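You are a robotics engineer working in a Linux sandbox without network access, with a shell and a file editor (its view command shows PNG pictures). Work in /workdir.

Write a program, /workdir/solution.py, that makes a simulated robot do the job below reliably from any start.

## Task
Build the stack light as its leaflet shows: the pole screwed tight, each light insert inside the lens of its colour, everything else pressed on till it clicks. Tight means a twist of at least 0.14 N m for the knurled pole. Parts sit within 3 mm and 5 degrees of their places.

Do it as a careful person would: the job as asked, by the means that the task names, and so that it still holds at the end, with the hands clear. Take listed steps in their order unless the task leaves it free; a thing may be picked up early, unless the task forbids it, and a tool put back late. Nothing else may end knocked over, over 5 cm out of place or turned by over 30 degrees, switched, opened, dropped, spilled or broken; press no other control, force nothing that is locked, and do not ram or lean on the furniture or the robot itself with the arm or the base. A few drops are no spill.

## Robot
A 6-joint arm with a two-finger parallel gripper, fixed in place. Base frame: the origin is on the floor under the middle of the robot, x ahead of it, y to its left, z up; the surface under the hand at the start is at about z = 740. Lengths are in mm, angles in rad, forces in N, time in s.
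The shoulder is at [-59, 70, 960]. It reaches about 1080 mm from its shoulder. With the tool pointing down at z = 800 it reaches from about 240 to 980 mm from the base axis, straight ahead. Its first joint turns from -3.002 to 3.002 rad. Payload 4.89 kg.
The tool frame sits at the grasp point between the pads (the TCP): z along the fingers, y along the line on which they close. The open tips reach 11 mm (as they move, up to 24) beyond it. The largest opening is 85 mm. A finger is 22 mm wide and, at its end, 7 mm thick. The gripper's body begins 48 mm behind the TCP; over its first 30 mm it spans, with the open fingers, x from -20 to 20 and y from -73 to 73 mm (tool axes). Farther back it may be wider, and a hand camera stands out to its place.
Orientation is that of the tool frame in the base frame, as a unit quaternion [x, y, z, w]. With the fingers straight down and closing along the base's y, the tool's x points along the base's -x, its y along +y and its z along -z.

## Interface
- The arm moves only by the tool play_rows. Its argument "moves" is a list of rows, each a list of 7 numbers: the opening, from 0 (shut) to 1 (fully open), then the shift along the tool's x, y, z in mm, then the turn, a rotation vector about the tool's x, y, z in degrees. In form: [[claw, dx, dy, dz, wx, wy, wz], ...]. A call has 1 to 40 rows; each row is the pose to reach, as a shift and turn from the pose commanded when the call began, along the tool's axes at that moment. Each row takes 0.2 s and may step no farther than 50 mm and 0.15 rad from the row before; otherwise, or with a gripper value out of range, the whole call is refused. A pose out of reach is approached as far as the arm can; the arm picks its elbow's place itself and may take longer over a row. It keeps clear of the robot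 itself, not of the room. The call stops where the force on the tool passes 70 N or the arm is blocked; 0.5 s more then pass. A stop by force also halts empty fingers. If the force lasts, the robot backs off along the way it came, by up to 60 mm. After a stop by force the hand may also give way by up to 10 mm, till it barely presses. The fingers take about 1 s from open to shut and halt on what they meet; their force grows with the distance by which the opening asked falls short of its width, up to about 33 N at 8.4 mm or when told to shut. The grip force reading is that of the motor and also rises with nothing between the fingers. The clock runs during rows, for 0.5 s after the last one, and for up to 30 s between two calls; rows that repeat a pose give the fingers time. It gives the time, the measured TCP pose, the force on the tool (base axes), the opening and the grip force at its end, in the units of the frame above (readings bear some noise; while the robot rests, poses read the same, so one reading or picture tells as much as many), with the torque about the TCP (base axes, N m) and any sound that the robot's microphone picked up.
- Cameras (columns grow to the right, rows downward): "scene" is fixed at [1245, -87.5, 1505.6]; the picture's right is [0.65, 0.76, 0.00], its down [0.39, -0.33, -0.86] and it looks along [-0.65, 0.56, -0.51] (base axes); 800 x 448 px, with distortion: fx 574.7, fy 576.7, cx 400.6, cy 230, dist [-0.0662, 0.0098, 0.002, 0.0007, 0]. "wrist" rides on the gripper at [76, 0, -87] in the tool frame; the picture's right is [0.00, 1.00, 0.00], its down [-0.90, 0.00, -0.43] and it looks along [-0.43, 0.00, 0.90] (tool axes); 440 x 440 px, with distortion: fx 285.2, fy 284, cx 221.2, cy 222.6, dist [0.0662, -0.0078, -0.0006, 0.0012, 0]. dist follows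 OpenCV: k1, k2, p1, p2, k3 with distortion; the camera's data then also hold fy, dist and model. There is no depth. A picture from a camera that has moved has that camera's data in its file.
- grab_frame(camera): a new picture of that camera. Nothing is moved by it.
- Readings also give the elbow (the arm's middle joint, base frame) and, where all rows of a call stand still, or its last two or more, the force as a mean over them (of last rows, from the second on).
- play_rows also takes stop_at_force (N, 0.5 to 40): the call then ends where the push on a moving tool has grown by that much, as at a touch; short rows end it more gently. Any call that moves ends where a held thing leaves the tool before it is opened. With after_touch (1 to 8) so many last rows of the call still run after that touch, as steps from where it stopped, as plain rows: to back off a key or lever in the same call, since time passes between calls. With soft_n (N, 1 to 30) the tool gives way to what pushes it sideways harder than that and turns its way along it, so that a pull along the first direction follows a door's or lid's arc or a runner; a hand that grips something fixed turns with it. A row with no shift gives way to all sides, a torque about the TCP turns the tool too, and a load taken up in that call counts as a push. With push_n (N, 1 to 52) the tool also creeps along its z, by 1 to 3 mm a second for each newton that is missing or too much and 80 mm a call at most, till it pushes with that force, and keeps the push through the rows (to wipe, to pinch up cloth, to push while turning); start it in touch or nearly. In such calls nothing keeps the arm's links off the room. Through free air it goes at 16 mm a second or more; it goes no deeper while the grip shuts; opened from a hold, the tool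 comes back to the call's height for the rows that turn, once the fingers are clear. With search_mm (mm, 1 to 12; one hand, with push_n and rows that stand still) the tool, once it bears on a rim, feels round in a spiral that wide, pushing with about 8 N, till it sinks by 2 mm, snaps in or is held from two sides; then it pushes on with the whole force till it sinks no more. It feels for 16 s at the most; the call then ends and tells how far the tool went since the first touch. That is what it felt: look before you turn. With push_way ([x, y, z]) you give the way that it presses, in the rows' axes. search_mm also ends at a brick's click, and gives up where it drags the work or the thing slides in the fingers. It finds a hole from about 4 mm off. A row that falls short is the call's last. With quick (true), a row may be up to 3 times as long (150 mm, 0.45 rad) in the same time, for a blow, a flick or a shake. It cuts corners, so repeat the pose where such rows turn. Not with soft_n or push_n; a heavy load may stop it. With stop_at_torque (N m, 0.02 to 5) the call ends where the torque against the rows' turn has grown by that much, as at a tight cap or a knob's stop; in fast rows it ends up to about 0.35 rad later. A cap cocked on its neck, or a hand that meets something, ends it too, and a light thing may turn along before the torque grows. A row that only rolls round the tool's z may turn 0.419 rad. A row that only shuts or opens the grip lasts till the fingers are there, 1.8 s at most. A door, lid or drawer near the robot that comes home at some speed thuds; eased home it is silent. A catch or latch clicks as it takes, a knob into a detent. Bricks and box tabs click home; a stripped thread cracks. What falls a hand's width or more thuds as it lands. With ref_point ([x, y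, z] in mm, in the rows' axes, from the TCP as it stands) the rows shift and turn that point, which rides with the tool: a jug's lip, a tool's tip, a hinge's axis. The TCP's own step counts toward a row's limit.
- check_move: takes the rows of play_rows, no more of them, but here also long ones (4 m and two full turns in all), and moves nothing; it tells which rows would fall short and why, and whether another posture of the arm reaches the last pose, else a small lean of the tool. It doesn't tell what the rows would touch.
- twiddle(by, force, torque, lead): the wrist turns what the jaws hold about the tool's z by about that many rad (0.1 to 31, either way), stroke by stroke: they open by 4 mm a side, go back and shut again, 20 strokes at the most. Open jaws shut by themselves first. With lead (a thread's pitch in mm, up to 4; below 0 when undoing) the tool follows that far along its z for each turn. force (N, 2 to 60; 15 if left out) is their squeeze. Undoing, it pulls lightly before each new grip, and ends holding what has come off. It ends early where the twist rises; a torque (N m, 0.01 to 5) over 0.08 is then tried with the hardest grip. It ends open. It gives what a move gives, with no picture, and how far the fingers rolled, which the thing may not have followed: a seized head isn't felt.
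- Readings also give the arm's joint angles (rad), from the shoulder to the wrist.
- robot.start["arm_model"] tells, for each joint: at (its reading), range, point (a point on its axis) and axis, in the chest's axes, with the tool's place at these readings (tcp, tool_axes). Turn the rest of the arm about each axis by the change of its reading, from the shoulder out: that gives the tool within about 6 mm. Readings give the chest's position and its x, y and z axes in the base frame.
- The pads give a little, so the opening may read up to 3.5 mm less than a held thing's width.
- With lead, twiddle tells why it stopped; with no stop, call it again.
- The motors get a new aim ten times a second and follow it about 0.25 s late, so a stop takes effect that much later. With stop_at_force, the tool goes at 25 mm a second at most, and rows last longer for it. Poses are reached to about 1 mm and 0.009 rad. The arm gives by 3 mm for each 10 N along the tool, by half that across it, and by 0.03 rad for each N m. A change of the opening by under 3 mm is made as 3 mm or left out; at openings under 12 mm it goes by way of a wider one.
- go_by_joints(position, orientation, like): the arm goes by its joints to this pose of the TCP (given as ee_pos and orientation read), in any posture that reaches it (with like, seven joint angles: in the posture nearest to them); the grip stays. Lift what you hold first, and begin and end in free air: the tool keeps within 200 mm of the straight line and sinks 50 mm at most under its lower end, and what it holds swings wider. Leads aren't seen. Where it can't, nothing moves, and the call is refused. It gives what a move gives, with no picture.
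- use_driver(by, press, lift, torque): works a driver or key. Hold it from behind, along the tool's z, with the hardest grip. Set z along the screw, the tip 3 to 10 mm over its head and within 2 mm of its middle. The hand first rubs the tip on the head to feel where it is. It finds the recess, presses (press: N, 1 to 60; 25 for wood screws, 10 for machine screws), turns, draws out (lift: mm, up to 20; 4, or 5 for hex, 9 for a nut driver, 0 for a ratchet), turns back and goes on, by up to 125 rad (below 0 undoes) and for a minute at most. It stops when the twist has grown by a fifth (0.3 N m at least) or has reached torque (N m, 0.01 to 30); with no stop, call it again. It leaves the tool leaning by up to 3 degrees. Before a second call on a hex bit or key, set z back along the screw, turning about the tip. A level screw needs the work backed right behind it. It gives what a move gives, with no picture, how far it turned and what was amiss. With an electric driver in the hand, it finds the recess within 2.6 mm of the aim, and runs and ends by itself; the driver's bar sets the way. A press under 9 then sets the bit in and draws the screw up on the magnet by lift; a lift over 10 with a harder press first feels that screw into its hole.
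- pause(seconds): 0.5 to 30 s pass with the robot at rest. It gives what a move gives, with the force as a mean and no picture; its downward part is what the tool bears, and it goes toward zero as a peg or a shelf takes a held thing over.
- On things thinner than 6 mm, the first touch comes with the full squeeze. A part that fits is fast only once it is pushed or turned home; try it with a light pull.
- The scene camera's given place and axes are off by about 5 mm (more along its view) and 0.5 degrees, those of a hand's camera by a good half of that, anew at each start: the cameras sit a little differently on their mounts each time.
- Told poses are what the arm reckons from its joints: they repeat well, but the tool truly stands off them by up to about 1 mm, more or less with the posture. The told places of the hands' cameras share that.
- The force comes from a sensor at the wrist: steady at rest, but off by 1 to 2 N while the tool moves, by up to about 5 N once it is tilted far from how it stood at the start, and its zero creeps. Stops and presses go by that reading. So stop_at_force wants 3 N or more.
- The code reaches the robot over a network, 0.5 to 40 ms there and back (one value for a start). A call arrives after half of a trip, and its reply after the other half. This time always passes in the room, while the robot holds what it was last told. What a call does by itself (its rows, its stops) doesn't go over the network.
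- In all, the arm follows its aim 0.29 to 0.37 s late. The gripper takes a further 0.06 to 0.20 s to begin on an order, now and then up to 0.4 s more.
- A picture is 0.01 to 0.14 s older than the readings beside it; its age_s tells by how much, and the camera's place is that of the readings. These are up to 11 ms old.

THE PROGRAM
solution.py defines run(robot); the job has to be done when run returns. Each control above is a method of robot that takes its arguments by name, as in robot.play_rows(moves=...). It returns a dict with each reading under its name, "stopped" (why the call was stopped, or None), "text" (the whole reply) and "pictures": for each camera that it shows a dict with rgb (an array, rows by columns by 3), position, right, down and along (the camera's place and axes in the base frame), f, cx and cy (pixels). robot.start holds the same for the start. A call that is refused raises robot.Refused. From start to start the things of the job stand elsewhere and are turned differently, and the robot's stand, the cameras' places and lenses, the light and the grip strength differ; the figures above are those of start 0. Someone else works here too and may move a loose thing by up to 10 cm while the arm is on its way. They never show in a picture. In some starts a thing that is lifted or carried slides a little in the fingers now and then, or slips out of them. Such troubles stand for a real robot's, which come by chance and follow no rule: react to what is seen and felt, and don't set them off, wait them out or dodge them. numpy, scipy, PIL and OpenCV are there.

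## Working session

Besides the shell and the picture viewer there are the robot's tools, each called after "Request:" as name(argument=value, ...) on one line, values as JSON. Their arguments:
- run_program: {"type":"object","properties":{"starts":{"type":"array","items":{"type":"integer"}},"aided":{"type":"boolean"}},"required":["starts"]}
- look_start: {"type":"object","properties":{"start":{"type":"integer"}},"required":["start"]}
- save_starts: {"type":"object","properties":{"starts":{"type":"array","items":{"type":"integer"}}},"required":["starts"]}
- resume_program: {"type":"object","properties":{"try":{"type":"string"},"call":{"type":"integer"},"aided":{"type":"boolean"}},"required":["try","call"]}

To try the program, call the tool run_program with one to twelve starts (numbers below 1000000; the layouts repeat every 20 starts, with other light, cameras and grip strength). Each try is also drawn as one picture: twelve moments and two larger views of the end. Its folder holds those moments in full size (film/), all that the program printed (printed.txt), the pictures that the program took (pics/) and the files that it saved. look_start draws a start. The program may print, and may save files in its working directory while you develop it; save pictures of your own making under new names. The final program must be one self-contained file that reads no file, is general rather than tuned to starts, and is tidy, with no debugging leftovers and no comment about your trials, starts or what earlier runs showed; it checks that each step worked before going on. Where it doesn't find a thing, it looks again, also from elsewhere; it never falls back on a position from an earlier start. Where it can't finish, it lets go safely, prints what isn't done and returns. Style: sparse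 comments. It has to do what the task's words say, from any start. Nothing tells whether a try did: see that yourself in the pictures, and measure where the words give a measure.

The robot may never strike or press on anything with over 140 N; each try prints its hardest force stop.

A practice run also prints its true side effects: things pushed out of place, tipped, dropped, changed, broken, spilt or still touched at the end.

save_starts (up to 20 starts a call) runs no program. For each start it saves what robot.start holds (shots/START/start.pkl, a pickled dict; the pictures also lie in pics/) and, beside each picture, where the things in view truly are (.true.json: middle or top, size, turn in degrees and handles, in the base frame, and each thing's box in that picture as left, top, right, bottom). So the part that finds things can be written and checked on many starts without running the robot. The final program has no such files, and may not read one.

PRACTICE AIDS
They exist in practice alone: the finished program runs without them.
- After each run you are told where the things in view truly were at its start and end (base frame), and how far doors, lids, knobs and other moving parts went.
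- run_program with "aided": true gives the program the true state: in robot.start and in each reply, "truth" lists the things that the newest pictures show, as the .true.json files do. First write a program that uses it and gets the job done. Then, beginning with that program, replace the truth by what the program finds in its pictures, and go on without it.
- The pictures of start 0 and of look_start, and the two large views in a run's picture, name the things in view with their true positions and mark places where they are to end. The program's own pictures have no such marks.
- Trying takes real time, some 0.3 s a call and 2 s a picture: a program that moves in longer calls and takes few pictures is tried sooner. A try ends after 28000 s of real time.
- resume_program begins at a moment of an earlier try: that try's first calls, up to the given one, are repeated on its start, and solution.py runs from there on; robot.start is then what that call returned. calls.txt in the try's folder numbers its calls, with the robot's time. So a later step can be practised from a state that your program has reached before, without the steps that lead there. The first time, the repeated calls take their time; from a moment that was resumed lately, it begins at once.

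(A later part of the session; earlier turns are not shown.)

Request:
run_program(starts=[44,45,46,47,48,49], aided=true)

```text
start 44: the program ran to its end; ended at 1103 s after 575 calls; force stops 0; side effects: none; picture: runs/021_start44/film.png
truly, at the start (base frame, mm): knurled pole middle [279.0, 589.0, 754.0], turned 36.0 degrees; black terminal base middle [-50.0, 803.0, 761.0], turned -139.0 degrees; green light insert middle [375.0, 822.0, 749.0], turned -68.0 degrees; green lens middle [524.0, 527.0, 766.0], turned 31.0 degrees; orange light insert middle [155.0, 823.0, 749.0], turned -17.0 degrees; orange lens middle [283.0, 854.0, 766.0], turned -131.0 degrees; red light insert middle [177.0, 892.0, 749.0], turned -59.0 degrees; red lens middle [475.0, 661.0, 766.0], turned 15.0 degrees; black top cover middle [40.0, 811.0, 748.0], turned 44.0 degrees; black thumb nut middle [-88.0, 695.0, 747.0], turned -90.0 degrees; brass cup holder middle [-150.0, 665.0, 763.0], turned -90.0 degrees; brass cup holder middle [-150.0, 720.0, 763.0], turned -90.0 degrees; red suction cup middle [-140.0, 775.0, 755.0], turned -90.0 degrees; brass cup holder middle [-210.0, 665.0, 763.0], turned -90.0 degrees
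truly, at the end (base frame, mm): knurled pole middle [270.0, 725.0, 788.0], turned 90.0 degrees; black terminal base middle [270.0, 725.0, 825.0], turned -169.0 degrees; green lens middle [49.0, 672.0, 767.0], turned 99.0 degrees; orange light insert middle [79.0, 679.0, 753.0], turned 101.0 degrees; orange lens middle [270.0, 725.0, 862.0], turned 41.0 degrees; red light insert middle [177.0, 892.0, 749.0], turned -59.0 degrees; red lens middle [501.0, 653.0, 766.0], turned -1.0 degrees; black top cover middle [40.0, 811.0, 748.0], turned 44.0 degrees
Trying again: the fingers did not get the green light insert.
DROP green lens [155. -91. 158.]
!! 185 {'heard': 'thud'}
Trying again: the green lens slipped out of the fingers.
!! 200 {'heard': 'thud', 'stopped in row 6': 'the held thing left the tool; the commanded pose is now the measured one'}
Trying again: the green lens slipped out of the fingers.
DROP green lens [ 34. -17. 240.]
!! 214 {'heard': 'thud'}
Trying again: the green lens slipped out of the fingers.
Trying again: the green lens slipped out of the fingers.
!! 292 {'heard': 'thud', 'stopped in row 5': 'the held thing left the tool; the commanded pose is now the measured one'}
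Trying again: the green lens slipped out of the fingers.
DROP orange lens [  0.   0. 207.]
Trying again: the orange lens slipped out of the fingers.
!! 405 {'heard': 'pop, pop, thud, thud'}
!! 406 {'heard': 'thud', 'stopped in row 4': 'the held thing left the tool; the commanded pose is now the measured one'}
DROP orange lens [ -9. 179. 160.]
!! 424 {'heard': 'thud'}
Trying again: the orange lens slipped out of the fingers.
Trying again: the orange lens did not click home.
Stopped: the orange lens was not found. Not fitted: orange lens, red light insert, red lens, top cover.
calls 575 shots 97 time 1103.3 cpu 89

start 45: the program ran to its end; ended at 1229 s after 652 calls; force stops 0; side effects: none; picture: runs/021_start45/film.png
truly, at the start (base frame, mm): knurled pole middle [674.0, 701.0, 754.0], turned 87.0 degrees; black terminal base middle [370.0, 689.0, 761.0], turned -59.0 degrees; green light insert middle [302.0, 547.0, 749.0], turned -131.0 degrees; green lens middle [515.0, 532.0, 766.0], turned 118.0 degrees; orange light insert middle [436.0, 614.0, 749.0], turned 57.0 degrees; orange lens middle [238.0, 595.0, 766.0], turned 103.0 degrees; red light insert middle [80.0, 740.0, 749.0], turned -12.0 degrees; red lens middle [342.0, 477.0, 766.0], turned -16.0 degrees; black top cover middle [190.0, 695.0, 748.0], turned 170.0 degrees; black thumb nut middle [12.0, 545.0, 747.0], turned -90.0 degrees; brass cup holder middle [-50.0, 515.0, 763.0], turned -90.0 degrees; brass cup holder middle [-50.0, 570.0, 763.0], turned -90.0 degrees; red suction cup middle [-40.0, 625.0, 755.0], turned -90.0 degrees; brass cup holder middle [-110.0, 515.0, 763.0], turned -90.0 degrees; brass cup holder middle [-110.0, 570.0, 763.0], turned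 -90.0 degrees; red suction cup middle [-105.0, 625.0, 755.0], turned -90.0 degrees
truly, at the end (base frame, mm): knurled pole middle [370.0, 575.0, 788.0], turned 7.0 degrees; black terminal base middle [370.0, 575.0, 825.0], turned -4.0 degrees; green lens middle [370.0, 575.0, 862.0], turned 134.0 degrees; orange lens middle [370.0, 575.0, 904.0], turned 86.0 degrees; red lens middle [370.0, 575.0, 946.0], turned -16.0 degrees; black top cover middle [370.0, 575.0, 971.0], turned 154.0 degrees
DROP knurled pole [  80. -160.  131.]
Trying again: the knurled pole slipped out of the fingers.
DROP knurled pole [-0. -0. 67.]
DROP terminal base [  0.   1. 111.]
Trying again: the terminal base did not go in.
!! 162 {'heard': 'thud', 'stopped in row 6': 'the held thing left the tool; the commanded pose is now the measured one'}
DROP terminal base [  0.  -0. 138.]
Trying again: the terminal base slipped out of the fingers.
Trying again: the green light insert slipped out of the fingers.
Trying again: the green light insert slipped out of the fingers.
DROP orange lens [  0.  -0. 239.]
Trying again: the orange lens slipped out of the fingers.
calls 652 shots 91 time 1228.7 cpu 81

start 46: the program ran to its end; ended at 1078 s after 573 calls; force stops 0; side effects: none; picture: runs/021_start46/film.png
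truly, at the start (base frame, mm): knurled pole middle [580.0, 718.0, 754.0], turned 162.0 degrees; black terminal base middle [230.0, 537.0, 761.0], turned -106.0 degrees; green light insert middle [222.0, 731.0, 749.0], turned -24.0 degrees; green lens middle [433.0, 760.0, 766.0], turned -16.0 degrees; orange light insert middle [605.0, 618.0, 749.0], turned 149.0 degrees; orange lens middle [172.0, 620.0, 766.0], turned -45.0 degrees; red light insert middle [297.0, 529.0, 749.0], turned 103.0 degrees; red lens middle [465.0, 630.0, 766.0], turned 180.0 degrees; black top cover middle [92.0, 653.0, 748.0], turned -132.0 degrees; black thumb nut middle [-38.0, 595.0, 747.0], turned -90.0 degrees
truly, at the end (base frame, mm): knurled pole middle [320.0, 625.0, 788.0], turned 80.0 degrees; black terminal base middle [320.0, 625.0, 825.0], turned -107.0 degrees; green lens middle [320.0, 625.0, 862.0], turned -16.0 degrees; orange lens middle [320.0, 625.0, 904.0], turned -60.0 degrees; red lens middle [320.0, 625.0, 946.0], turned -165.0 degrees; black top cover middle [320.0, 625.0, 971.0], turned -149.0 degrees
DROP knurled pole [ 141. -119.  160.]
!! 82 {'heard': 'thud'}
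Trying again: the knurled pole slipped out of the fingers.
DROP knurled pole [ 147. -121.  122.]
Trying again: the knurled pole slipped out of the fingers.
DROP knurled pole [  84. -175.   69.]
!! 132 {'heard': 'thud', 'stopped in row 6': 'the held thing left the tool; the commanded pose is now the measured one'}
Trying again: the knurled pole slipped out of the fingers.
DROP knurled pole [ 107. -151.  113.]
Trying again: the knurled pole slipped out of the fingers.
Trying again: the knurled pole slipped out of the fingers.
!! 197 {'heard': 'thud', 'stopped in row 3': 'the held thing left the tool; the commanded pose is now the measured one'}
Trying again: the knurled pole slipped out of the fingers.
DROP terminal base [ -0.   0. 138.]
Trying again: the terminal base slipped out of the fingers.
Trying again: the fingers did not get the green light insert.
Trying again: the orange light insert slipped out of the fingers.
Trying again: the orange light insert slipped out of the fingers.
calls 573 shots 74 time 1078.5 cpu 64

start 47: the program ran to its end; ended at 1066 s after 537 calls; force stops 0; side effects: none; picture: runs/021_start47/film.png
truly, at the start (base frame, mm): knurled pole middle [171.0, 758.0, 754.0], turned -22.0 degrees; black terminal base middle [336.0, 859.0, 761.0], turned -57.0 degrees; green light insert middle [82.0, 787.0, 749.0], turned -57.0 degrees; green lens middle [622.0, 693.0, 766.0], turned -68.0 degrees; orange light insert middle [636.0, 853.0, 749.0], turned -39.0 degrees; orange lens middle [254.0, 814.0, 766.0], turned 174.0 degrees; red light insert middle [4.0, 650.0, 749.0], turned 12.0 degrees; red lens middle [436.0, 811.0, 766.0], turned 61.0 degrees; black top cover middle [149.0, 585.0, 748.0], turned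 -64.0 degrees; black thumb nut middle [-38.0, 695.0, 747.0], turned -90.0 degrees; brass cup holder middle [-100.0, 665.0, 763.0], turned -90.0 degrees
truly, at the end (base frame, mm): knurled pole middle [320.0, 725.0, 788.0], turned -56.0 degrees; black terminal base middle [320.0, 725.0, 825.0], turned -57.0 degrees; green lens middle [320.0, 725.0, 862.0], turned -53.0 degrees; orange lens middle [320.0, 725.0, 904.0], turned 175.0 degrees; red lens middle [320.0, 725.0, 947.0], turned 64.0 degrees; black top cover middle [320.0, 725.0, 971.0], turned -80.0 degrees
DROP green light insert [-179.    1.  133.]
!! 150 {'heard': 'thud'}
Trying again: the green light insert slipped out of the fingers.
DROP orange light insert [ 124. -116.  219.]
!! 271 {'heard': 'thud'}
Trying again: the orange light insert slipped out of the fingers.
DROP red lens [ -0.   0. 281.]
Trying again: the red lens slipped out of the fingers.
DROP red lens [ -1.  -1. 291.]
Trying again: the red lens slipped out of the fingers.
calls 537 shots 67 time 1065.9 cpu 52

start 48: the program ran to its end; ended at 466 s after 224 calls; force stops 0; side effects: light green insert on the floor; picture: runs/021_start48/film.png
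truly, at the start (base frame, mm): knurled pole middle [455.0, 552.0, 754.0], turned -30.0 degrees; black terminal base middle [40.0, 787.0, 761.0], turned -111.0 degrees; green light insert middle [359.0, 544.0, 749.0], turned -175.0 degrees; green lens middle [533.0, 800.0, 766.0], turned -86.0 degrees; orange light insert middle [363.0, 788.0, 749.0], turned -57.0 degrees; orange lens middle [461.0, 764.0, 766.0], turned 137.0 degrees; red light insert middle [263.0, 712.0, 749.0], turned 89.0 degrees; red lens middle [287.0, 823.0, 766.0], turned 60.0 degrees; black top cover middle [180.0, 742.0, 748.0], turned -144.0 degrees
truly, at the end (base frame, mm): knurled pole middle [370.0, 675.0, 788.0], turned 9.0 degrees; black terminal base middle [370.0, 675.0, 825.0], turned -141.0 degrees; green lens middle [533.0, 800.0, 766.0], turned -86.0 degrees; orange light insert middle [363.0, 788.0, 749.0], turned -57.0 degrees; orange lens middle [461.0, 764.0, 766.0], turned 137.0 degrees; red light insert middle [263.0, 712.0, 749.0], turned 89.0 degrees; red lens middle [287.0, 823.0, 766.0], turned 60.0 degrees; black top cover middle [180.0, 742.0, 748.0], turned -144.0 degrees; stack light leaflet middle [370.0, 984.0, 873.0], turned 0.0 degrees
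DROP green light insert [ -0.  -0. 146.]
DROP green light insert [  1.   1. 180.]
!! 144 {'heard': 'thud'}
!! 146 {'heard': 'thud, thud, thud, thud'}
Trying again: the green light insert slipped out of the fingers.
!! 147 {'heard': 'thud'}
Stopped: the green light insert was not found. Not fitted: green light insert, green lens, orange light insert, orange lens, red light insert, red lens, top cover.
calls 224 shots 47 time 466.1 cpu 42

start 49: the program ran to its end; ended at 955 s after 490 calls; force stops 0; side effects: none; picture: runs/021_start49/film.png
truly, at the start (base frame, mm): knurled pole middle [505.0, 646.0, 754.0], turned 171.0 degrees; black terminal base middle [295.0, 485.0, 761.0], turned -24.0 degrees; green light insert middle [405.0, 731.0, 749.0], turned -139.0 degrees; green lens middle [385.0, 432.0, 766.0], turned 27.0 degrees; orange light insert middle [709.0, 471.0, 749.0], turned -141.0 degrees; orange lens middle [606.0, 516.0, 766.0], turned -22.0 degrees; red light insert middle [794.0, 379.0, 749.0], turned 108.0 degrees; red lens middle [365.0, 531.0, 766.0], turned 17.0 degrees; black top cover middle [241.0, 594.0, 748.0], turned -122.0 degrees; brass cup holder middle [152.0, 788.0, 763.0], turned -135.0 degrees
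truly, at the end (base frame, mm): knurled pole middle [491.0, 534.0, 788.0], turned 157.0 degrees; black terminal base middle [491.0, 534.0, 825.0], turned -38.0 degrees; green lens middle [491.0, 534.0, 862.0], turned 22.0 degrees; orange lens middle [491.0, 534.0, 904.0], turned -24.0 degrees; red lens middle [491.0, 534.0, 947.0], turned 4.0 degrees; black top cover middle [491.0, 534.0, 971.0], turned -137.0 degrees
DROP knurled pole [-154.   -8.   69.]
DROP knurled pole [-139.   -0.  160.]
!! 72 {'heard': 'thud'}
Trying again: the knurled pole slipped out of the fingers.
DROP knurled pole [-0.  0. 83.]
Trying again: the knurled pole did not go in.
DROP green lens [ -0.  -0. 197.]
Trying again: the green lens slipped out of the fingers.
Trying again: the red light insert slipped out of the fingers.
calls 490 shots 61 time 955.5 cpu 52
```

```bash
cd /workdir && ls dev dev/src && wc -l dev/src/*.py && cat dev/build.sh && cat dev/src/05_job.py
```

```text
dev:
base0.py
base1.py
build.sh
cam0.py
dv.py
ed.py
feet.pkl
held.pkl
hooks.py
m1.pkl
mont.py
moves.py
odd.py
sm.sh
src
stats.py
t1.py
t_cal.py
t_cup.py
t_dim.py
t_pole.py
t_scene.py
t_slide.py
t_slide2.py
t_survey.py
trk.py
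x_collect.py
x_drop.py
x_flip.py
x_probe.py

dev/src:
01_parts.py
02_view.py
02b_find.py
03_hand.py
04_bench.py
05_job.py
  151 dev/src/01_parts.py
  256 dev/src/02_view.py
  172 dev/src/02b_find.py
  245 dev/src/03_hand.py
  357 dev/src/04_bench.py
  440 dev/src/05_job.py
 1621 total
#!/bin/bash
cd /workdir
if [ "$1" = final ]; then cat dev/src/*.py > solution.py; else cat dev/src/*.py dev/hooks.py $1 > solution.py; fi
python -m pyflakes solution.py 2>/dev/null; python -c "compile(open('solution.py').read(),'s','exec')"; wc -l solution.py
# ------------------------------------------------------------------ the job

BENCH_HEIGHT = 740.0
STEEP, SLANTING = (0.0, 0.25, -0.25, -0.5), (-0.4, -0.2, 0.0, 0.25)     # tilts of the tool for looking, best first
LEAD = 1.5
THREAD = 6 * np.pi          # the pole is home after about this turn
TIGHT = 0.22
SAG = 20.0                  # room that is left under a carried part, in case it slides


class Worker:
    """Moves about the bench, looks at it and keeps track of the parts."""

    def __init__(self, robot):
        self.arm = Arm(robot, self.feel_load)
        self.eye = Eye(self.arm)
        self.linkage = Linkage(robot.start)
        self.bench = self.planner = None
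        self.grasp = None
        self.misses = {}
        self.lost = {}          # where each part that has gone from its place was last

    def balls(self):
        if not self.grasp:
            return hand_balls(self.arm.opening)
        held = self.grasp.held
        return hand_balls(self.grasp.width, held, held.moved(-SAG * UP @ self.arm.pose.axes))

    def glide(self, end):
        arm = self.arm
        rows = Planner(self.linkage, None).rows(arm.joints, end)
        while len(rows):
            poses = self.linkage.place(rows[:38])[0]
            count = np.argmax(np.r_[Rotation.from_matrix(arm.aim.axes.T @ poses.axes).magnitude(), 9] > 2.4)
            if not arm.follow(poses[:count]):
                if self.planner:
                    self.planner.barred.append(end)
                raise Setback(f"the arm stopped on its way ({arm.stopped})")
            rows = rows[count:]

    def go(self, goal):
        corners = self.planner.way(self.arm.joints, goal, self.balls())
        if corners is None:
            self.planner.barred.append(goal)
            raise Setback("there is no clear way")
        for end in corners[1:]:
            if np.abs(end - self.arm.joints).max() > 0.003:
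                self.glide(end)

    def feel_load(self):
        arm = self.arm
        if self.grasp and arm.opening < self.grasp.width - 8:
            kind, self.grasp, arm.aim = self.grasp.held.kind, None, arm.pose
            self.lost[kind] = np.r_[arm.pose.position[:2], self.bench.floor]
            arm.straight(arm.pose.shifted(40 * UP))
            raise Setback(f"the {kind.name} slipped out of the fingers")

    def go_to_see(self, target, distance, heading=None, tilts=STEEP):
        """Goes to where the camera has the target in the middle of its free field."""
        headings, tilt = np.tile(HEADINGS, len(tilts)), np.repeat(tilts, len(HEADINGS))
        axes = np.concatenate([tool_axes(HEADINGS, t) for t in tilts])
        ray = axes @ CAMERA_AXES @ unit(np.array([0, -0.12, 1]))
        joints = self.linkage.solve(Pose(target - distance * ray - axes @ CAMERA, axes))
        sight = self.bench.distance(target - np.linspace(90, distance, 8)[:, None, None] * ray).min(0)
        cost = 0.3 * np.abs(joints - self.arm.joints) @ TRAVEL + 2 * np.abs(tilt - tilts[0]) + 2 * (sight < 15)
        if heading is not None:
            cost += 3 * np.abs(np.angle(np.exp(1j * (headings - heading))))
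        cost = np.where(self.planner.clearance(joints, self.balls()) > 14, cost, np.inf)
        for k in np.argsort(cost)[:4]:
            if np.isfinite(cost[k]):
                with contextlib.suppress(Setback):
                    self.go(joints[k])
                    return True
        return False

    def view_from(self, target, distance, **wishes):
        return [self.eye.shot()] if self.go_to_see(target, distance, **wishes) else []

    def set_bench(self, foot, views, leaflet=None):
        if foot.axes[:, 1] @ (foot.centre - self.linkage.root) < 0:
            foot = foot.moved(spin=np.pi * UP)
        spans = [(25, 15, 0.08)]
        if leaflet is None:
            floor = foot.centre[2] - FOOT.length / 2
            leaflet = [*(foot.centre + 200 * foot.axes[:, 1])[:2], heading_of(foot.axes[:, 0]), floor]
            spans.insert(0, (200, 150, 0.4))
        self.bench = Bench(foot, fit_leaflet(views, leaflet, spans)[0])
        self.planner = Handler(self.linkage, self.bench)

    def spot_foot(self):
        """Finds the foot and the leaflet roughly; the arm swings aside if neither camera shows the foot."""
        def within(point):
            return 300 < np.linalg.norm((point - self.linkage.root)[:2]) < 1000

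        high = Planner(self.linkage, None).raised(self.arm.joints, BENCH_HEIGHT + 340)
        for swing in (None, 0.0, -0.4, 0.4, -0.8, 0.8):
            if swing is not None:
                self.glide(high + swing * np.eye(6)[0])
            scene = View(self.arm.robot.grab_frame(camera="scene")["pictures"]["scene"])
            views = [scene] if swing is None else [scene, self.eye.shot()]
            for view in views:
                foot = detect([view], [FOOT], BENCH_HEIGHT, within).get(FOOT)
                if foot:
                    return self.set_bench(foot, views)
        raise GiveUp("the foot was not found")

    def measure_foot(self):
        """Measures the foot and the camera's mount together; gives the views that it took."""
        rough, ahead = self.bench.foot, heading_of(self.bench.axes[:, 1])
        for side in (0, 0.9, -0.9):
            views = self.view_from(rough.centre, 340, heading=ahead + side)
            foot = detect(views, [FOOT], BENCH_HEIGHT, lambda p: np.linalg.norm(p - rough.centre) < 120).get(FOOT)
            if foot:
                break
        else:
            raise GiveUp("the wrist camera does not show the foot")
        self.set_bench(foot, views, self.bench.leaflet + np.r_[(foot.centre - rough.centre)[:2], 0, 0])
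        for side, tilt, distance in ((0, 0.45, 240), (1.7, 0, 210), (0.8, -0.4, 220), (-0.6, 0, 210), (-1.9, 0, 210)):
            views += self.view_from(foot.centre, distance, heading=ahead + side, tilts=(tilt, tilt / 2, 0.2))
        foot = self.eye.calibrate(views, foot)
        views = [self.eye.placed(view, self.eye.mount) for view in views]
        if len(views) < 4 or np.median([edge_support(view, foot)[0] for view in views]) < 0.45:
            raise GiveUp("the foot could not be measured")
        self.set_bench(foot, views, self.bench.leaflet)
        return views

    def survey(self, earlier=(), side=0.0, tilts=(0.1, 0.3, -0.15, -0.4, -0.6)):
        """Looks over the whole bench for the parts that are not yet on the stack."""
        bench, views = self.bench, []
        for x, y in ((0, -170), (-250, -130), (-250, 100), (0, 110), (250, 100), (250, -130)):
            views += self.view_from(bench.point(x, y), 380, heading=heading_of(bench.axes[:, 1]) + side, tilts=tilts)
        clear = [view.without(bench.fixed_solids()) for view in views]
        bench.loose.update(detect(clear, STEPS[len(bench.stack):], bench.floor, bench.within))
        for view in (*earlier, *views):
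            bench.note(view)
        bench.leaflet = fit_leaflet(views, bench.leaflet, [(25, 15, 0.08), (8, 6, 0.03)])[0]

    def look(self, wanted=None, view=None):
        """Follows the parts that have moved; gives the kinds that the picture shows for sure."""
        bench, view = self.bench, view or self.eye.shot()
        sure, staying, gone = {}, {}, []
        for kind, part in bench.loose.items():
            own = bench.unhidden(view, part)
            if own.shows_part(part) > 0.6 and view.overlooks(part.centre):
                fitted = settle(part, [own])
                score = merit(fitted, [own], expected=True)
                if kind is wanted:
                    other = detect([own], [kind], bench.floor, lambda p: np.linalg.norm(p - part.centre) < 40).get(kind)
                    if other and merit(other, [own]) > 1.25 * score:
                        fitted, score = other, merit(other, [own])
                if score:
                    sure[kind] = staying[kind] = fitted
                elif own.bare_share(part) > 0.7 and edge_support(own, part)[0] < 0.3:
                    gone.append(kind)
            if kind not in sure and judge(part, [own])[1] > 0.75:
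                staying[kind] = part
        for kind in gone:
            self.lost[kind] = bench.loose.pop(kind).centre
        held = self.grasp and self.grasp.held.kind
        for kinds in (STEPS[len(bench.stack):], [wanted] if wanted and wanted not in bench.loose else []):
            rest = view.without(bench.fixed_solids() + [solid for part in staying.values() for solid in part.solids()])
            unseen = [kind for kind in kinds if kind not in staying and kind is not held]
            for kind, part in detect([rest], unseen, bench.floor, lambda p: bench.vacant(p) and view.overlooks(p)).items():
                if kind not in bench.loose or np.linalg.norm(part.centre - bench.loose[kind].centre) < 150:
                    sure[kind] = staying[kind] = part
        bench.loose.update(sure)
        self.lost = {kind: place for kind, place in self.lost.items() if kind not in sure}
        bench.note(view)
        return sure

    def look_round(self, kind, place):
        """Looks at a place from up to three sides, until the part shows."""
        ahead = heading_of(self.bench.axes[:, 1])
        return any(self.go_to_see(place, distance, heading, tilts) and kind in self.look(kind)
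                   for distance, heading, tilts in ((340, None, STEEP), (360, ahead + 1.3, SLANTING),
                                                    (360, ahead - 1.3, SLANTING)))

    def find(self, kind):
        """Looks for a part where it was last, on the stack if that is near, then all over the bench."""
        last = self.bench.loose[kind].centre if kind in self.bench.loose else self.lost.get(kind)
        if last is not None and self.look_round(kind, last):
            return
        if last is not None and np.linalg.norm((last - self.bench.origin)[:2]) < 30:
            self.bench.loose[kind] = self.bench.seat(kind).moved(3 * UP)
            if self.look_round(kind, self.bench.loose[kind].centre):
                return
        self.bench.loose.pop(kind, None)
        self.lost.pop(kind, None)
        for side, tilts in ((1.2, STEEP), (-1.2, SLANTING), (0.0, SLANTING)):
            self.survey(side=side, tilts=tilts)
            if kind in self.bench.loose:
                return
        raise GiveUp(f"the {kind.name} was not found")

    def find_lost(self, wanted):
        """Finds the wanted part and any other that has gone from its place, as that may now be in the way."""
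        while self.lost or wanted not in self.bench.loose:
            if wanted not in self.bench.loose:
                self.find(wanted)
            else:
                self.look_round(*self.lost.popitem())


class Builder(Worker):
    """Takes the parts, stands them up where needed and fits them."""

    def choose(self, kind, aside):
        part = self.bench.loose[kind]
        return (self.planner.plan(part, self.arm.joints, aside=aside)
                or self.planner.plan(part, self.arm.joints, ways_to(part, tight=True), aside=aside))

    def approach(self, kind, aside):
        """Goes to hover before the part, until a look from there shows it where the plan has it."""
        for tries in range(6):
            self.find_lost(kind)
            plan = self.choose(kind, aside)
            if plan is None:
                self.find(kind)
                plan = self.choose(kind, aside)
            if plan is None:
                return None
            grasp, expected = plan[0], self.bench.loose[kind]
            self.arm.set_claw(grasp.opening)
            self.go(self.linkage.solve(grasp.pose.shifted(backed_off(grasp.pose.axes))))
            if kind not in self.look(kind):
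                self.find(kind)
                continue
            part = self.bench.loose[kind]
            moved = part.axis @ expected.axis < 0.97 or np.linalg.norm(part.centre - expected.centre) > 10
            if not moved and (tries > 1 or not self.lost):
                way = replace(grasp.way, margin=grasp.way.margin - 1.5)
                plan = self.planner.plan(part, self.arm.joints, [way], aside=aside)
                if plan:
                    return plan
        raise Setback(f"the {kind.name} could not be approached")

    def pick(self, grasp):
        arm, kind, back = self.arm, grasp.held.kind, backed_off(grasp.pose.axes)
        arm.straight(grasp.pose.shifted(0.75 * back))
        reached = arm.straight(grasp.pose, step=4.5, stop_at_force=5)
        if reached or np.linalg.norm(arm.pose.position - grasp.pose.position) < 2.5:
            if not reached:
                arm.straight(arm.pose.shifted(1.5 * UP))
            arm.set_claw(0)
            if -4.5 < arm.opening - grasp.width < 2.5:
                self.grasp = replace(grasp, held=arm.pose.hold(grasp.pose.carry(grasp.held)))
                self.grasp.held.centre[1] = 0
                del self.bench.loose[kind]
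                arm.straight(grasp.pose.shifted(LIFT * UP), step=14)
                return
            arm.set_claw(grasp.opening)
        elif self.misses.get(kind):
            self.planner.barred.append(self.linkage.solve(grasp.pose))
        self.misses[kind] = True
        arm.straight(grasp.pose.shifted(back), step=12)
        self.find(kind)
        raise Setback(f"the fingers did not get the {kind.name}")

    def check_hold(self):
        """Measures how far the part has slid down between the pads; gives the view of everything else."""
        view, held = self.eye.shot(), self.grasp.held
        slides = np.arange(-1.4, 32, 0.7)
        poses = [held.moved(-slide * UP @ self.arm.pose.axes) for slide in slides]
        support = np.array([edge_support(view, view.tool.carry(pose))[0] for pose in poses])
        if support.max() > max(0.25, 1.3 * support[slides < 1.5].max()):
            self.grasp.held = poses[support.argmax()]
        return view.without(view.tool.carry(self.grasp.held).solids(), 8)

    def put(self, place, rest):
        arm, kind = self.arm, self.grasp.held.kind
        self.go(self.linkage.solve(place.shifted(LIFT * UP)))
        self.look(view=self.check_hold())
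        if self.planner.sweep(stacked([place]), LIFT * UP, hand_balls(self.grasp.opening))[0] < 1 \
                or self.bench.distance(place.carry(self.grasp.held).centre) < kind.radius + 4:
            raise Setback(f"the place for the {kind.name} is no longer free")
        sunk = resting(kind, (0, 0), self.bench.floor, rest).centre[2] - place.carry(self.grasp.held).centre[2]
        arm.touch_down(place.shifted(sunk * UP), 10, past=8)
        self.bench.loose[kind] = self.planner.laid(self.grasp, arm.pose, rest)
        self.release(backed_off(place.axes))

    def put_back(self):
        """Puts the held part down on any free place."""
        for rest in ("up", "side"):
            for place in self.planner.placings(self.grasp, rest)[:40:8]:
                with contextlib.suppress(Setback):
                    self.put(place, rest)
                if not self.grasp:
                    return
        raise GiveUp(f"there is no place to put the {self.grasp.held.kind.name} down")

    def release(self, away):
        self.arm.set_claw(self.grasp.opening)
        self.grasp = None
        self.arm.straight(self.arm.aim.shifted(away), step=12)

    def above_stack(self, kind):
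        """Carries the held part over the stack; gives the tool's pose with the part at home, and the way down."""
        bench, held = self.bench, self.grasp.held
        seat = bench.seat(kind)
        rise = (bench.top() - seat.centre[2] + kind.length / 2 + SAG + 14) * UP
        axes = tool_axes(HEADINGS)
        gaps, joints = self.planner.sweep(Pose(seat.centre - axes @ held.centre, axes), rise,
                                          hand_balls(self.grasp.opening), bench.stack[-1].kind if bench.stack else None)
        cost = 0.3 * np.abs(joints - self.arm.joints) @ TRAVEL - 0.1 * np.minimum(gaps, 25)
        if gaps.max() < -50:
            raise GiveUp("the stack is out of reach")
        best = np.where(gaps > -50, cost, np.inf).argmin()
        self.go(joints[best])
        self.check_hold()
        axes = tool_axes(HEADINGS[best], self.grasp.upright)
        home = Pose(seat.centre - axes @ self.grasp.held.centre, axes)
        self.arm.straight(home.shifted(rise))
        return home, rise

    def enter(self, kind, home):
        """Lowers the part onto the stack and feels for the way in; tells whether it found it."""
        arm = self.arm
        arm.touch_down(home, kind.sink + 3)
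        if arm.pose.position[2] - home.position[2] < kind.sink - 3:
            return True
        for search in (4, 8):
            outcome = arm.push(8, search_mm=search)
            if arm.pose.position[2] - home.position[2] < kind.sink - (1.5 if "sank" in outcome else 3):
                return True
        return False

    def screw(self):
        """Screws the pole down and tightens it; tells whether it went all the way and took the twist."""
        arm, rolled = self.arm, 0.0
        arm.push(6)
        for _ in range(3):
            rolled += arm.call(arm.robot.twiddle, by=22, force=20, torque=TIGHT, lead=LEAD).get("fingers rolled", 0)
            if arm.stopped:
                break
        cocked = rolled < 0.6 * THREAD
        if cocked:
            arm.call(arm.robot.twiddle, by=-rolled - np.pi, force=20, lead=-LEAD)
        free = arm.twist
        arm.set_claw(0)
        for _ in range(12):
            if not cocked and arm.twist - free < TIGHT:
                arm.rows([[0, 0, 0, 0, 0, 2]] * 3)
        arm.aim = arm.pose
        return not cocked and arm.twist - free > 0.8 * TIGHT

    def press(self):
        """Presses on the top of the stack with the shut fingertips until all of it is home; tells whether it is."""
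        arm, top = self.arm, self.bench.stack[-1]
        touch = Pose(top.centre + (top.kind.length / 2 + tip_reach(0)) * UP, arm.aim.axes)
        arm.straight(touch.shifted(25 * UP), stop_at_force=5)
        arm.set_claw(0)
        for force, silent in ((top.kind.push, False), (top.kind.push + 14, True)):
            arm.touch_down(touch, 8, past=6)
            seated = arm.stopped and -2.5 < arm.pose.position[2] - touch.position[2] < top.kind.sink - 3
            if seated:
                arm.push(force)
            proud = arm.pose.position[2] - touch.position[2]
            arm.straight(touch.shifted(30 * UP), step=10)
            if not seated or proud < -2.5:
                return False
            if proud < 1.5 and arm.clicked() or proud < 0.5 and silent:
                return True
        return False

    def mount(self, kind):
        arm, bench = self.arm, self.bench
        home, rise = self.above_stack(kind)
        arm.heard = ""
        if not self.enter(kind, home):
            arm.straight(arm.pose.shifted(rise), step=8)
            raise Setback(f"the {kind.name} did not go in")
        if kind is POLE and not self.screw():
            arm.straight(arm.pose.shifted(rise), step=4, stop_at_force=5)
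            if not arm.stopped:
                raise Setback("the pole did not take the thread")
            self.release(rise)
            raise GiveUp("the pole does not come tight")
        self.release((bench.seat(kind).centre[2] + kind.length / 2 + tip_reach(0) + 25 - arm.pose.position[2]) * UP)
        bench.stack.append(bench.seat(kind))
        if kind is not POLE and not self.press():
            bench.loose[kind] = bench.stack.pop().moved(3 * UP)
            raise Setback(f"the {kind.name} did not click home")

    def handle(self, kind, aside=False):
        """Takes the part and puts it on the stack or, as a step toward that, on the bench."""
        plan = self.approach(kind, aside)
        if plan is None:
            other = None if aside else next(self.planner.in_the_way(self.bench.loose[kind], self.arm.joints), None)
            if other is None:
                raise Setback(f"there is no way to take the {kind.name}")
            return self.handle(other, aside=True)
        grasp, place, rest = plan
        self.pick(grasp)
        if place:
            self.put(place, rest)
        else:
            self.mount(kind)

    def attempt(self, kind, aside=False):
        try:
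            self.handle(kind, aside)
        except Setback as trouble:
            print(f"Trying again: {trouble}.")
            if self.grasp:
                self.put_back()

    def fit(self, kind):
        for _ in range(4):
            early = next(self.planner.soon_blocked(self.arm.joints), None)
            if early is None:
                break
            self.attempt(early, aside=True)
        for _ in range(12):
            self.attempt(kind)
            if self.bench.stack and self.bench.stack[-1].kind is kind:
                return
        raise GiveUp(f"the {kind.name} could not be fitted")

    def withdraw(self):
        """Sets down whatever is still held and takes the hand away."""
        arm = self.arm
        if self.grasp:
            arm.straight(arm.aim.shifted((self.bench.floor - arm.aim.position[2]) * UP), step=6, stop_at_force=4)
            self.release(LIFT * UP)
        if self.bench:
            self.go_to_see(np.r_[self.bench.origin[:2], self.bench.top()], 330)


def run(robot):
    builder = Builder(robot)
    try:
        builder.spot_foot()
        builder.survey(builder.measure_foot())
        for kind in STEPS:
            builder.fit(kind)
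    except (GiveUp, Setback) as trouble:
        done = len(builder.bench.stack) if builder.bench else 0
        print(f"Stopped: {trouble}. Not fitted: {', '.join(kind.name for kind in STEPS[done:])}.")
    with contextlib.suppress(Setback):
        builder.withdraw()
```

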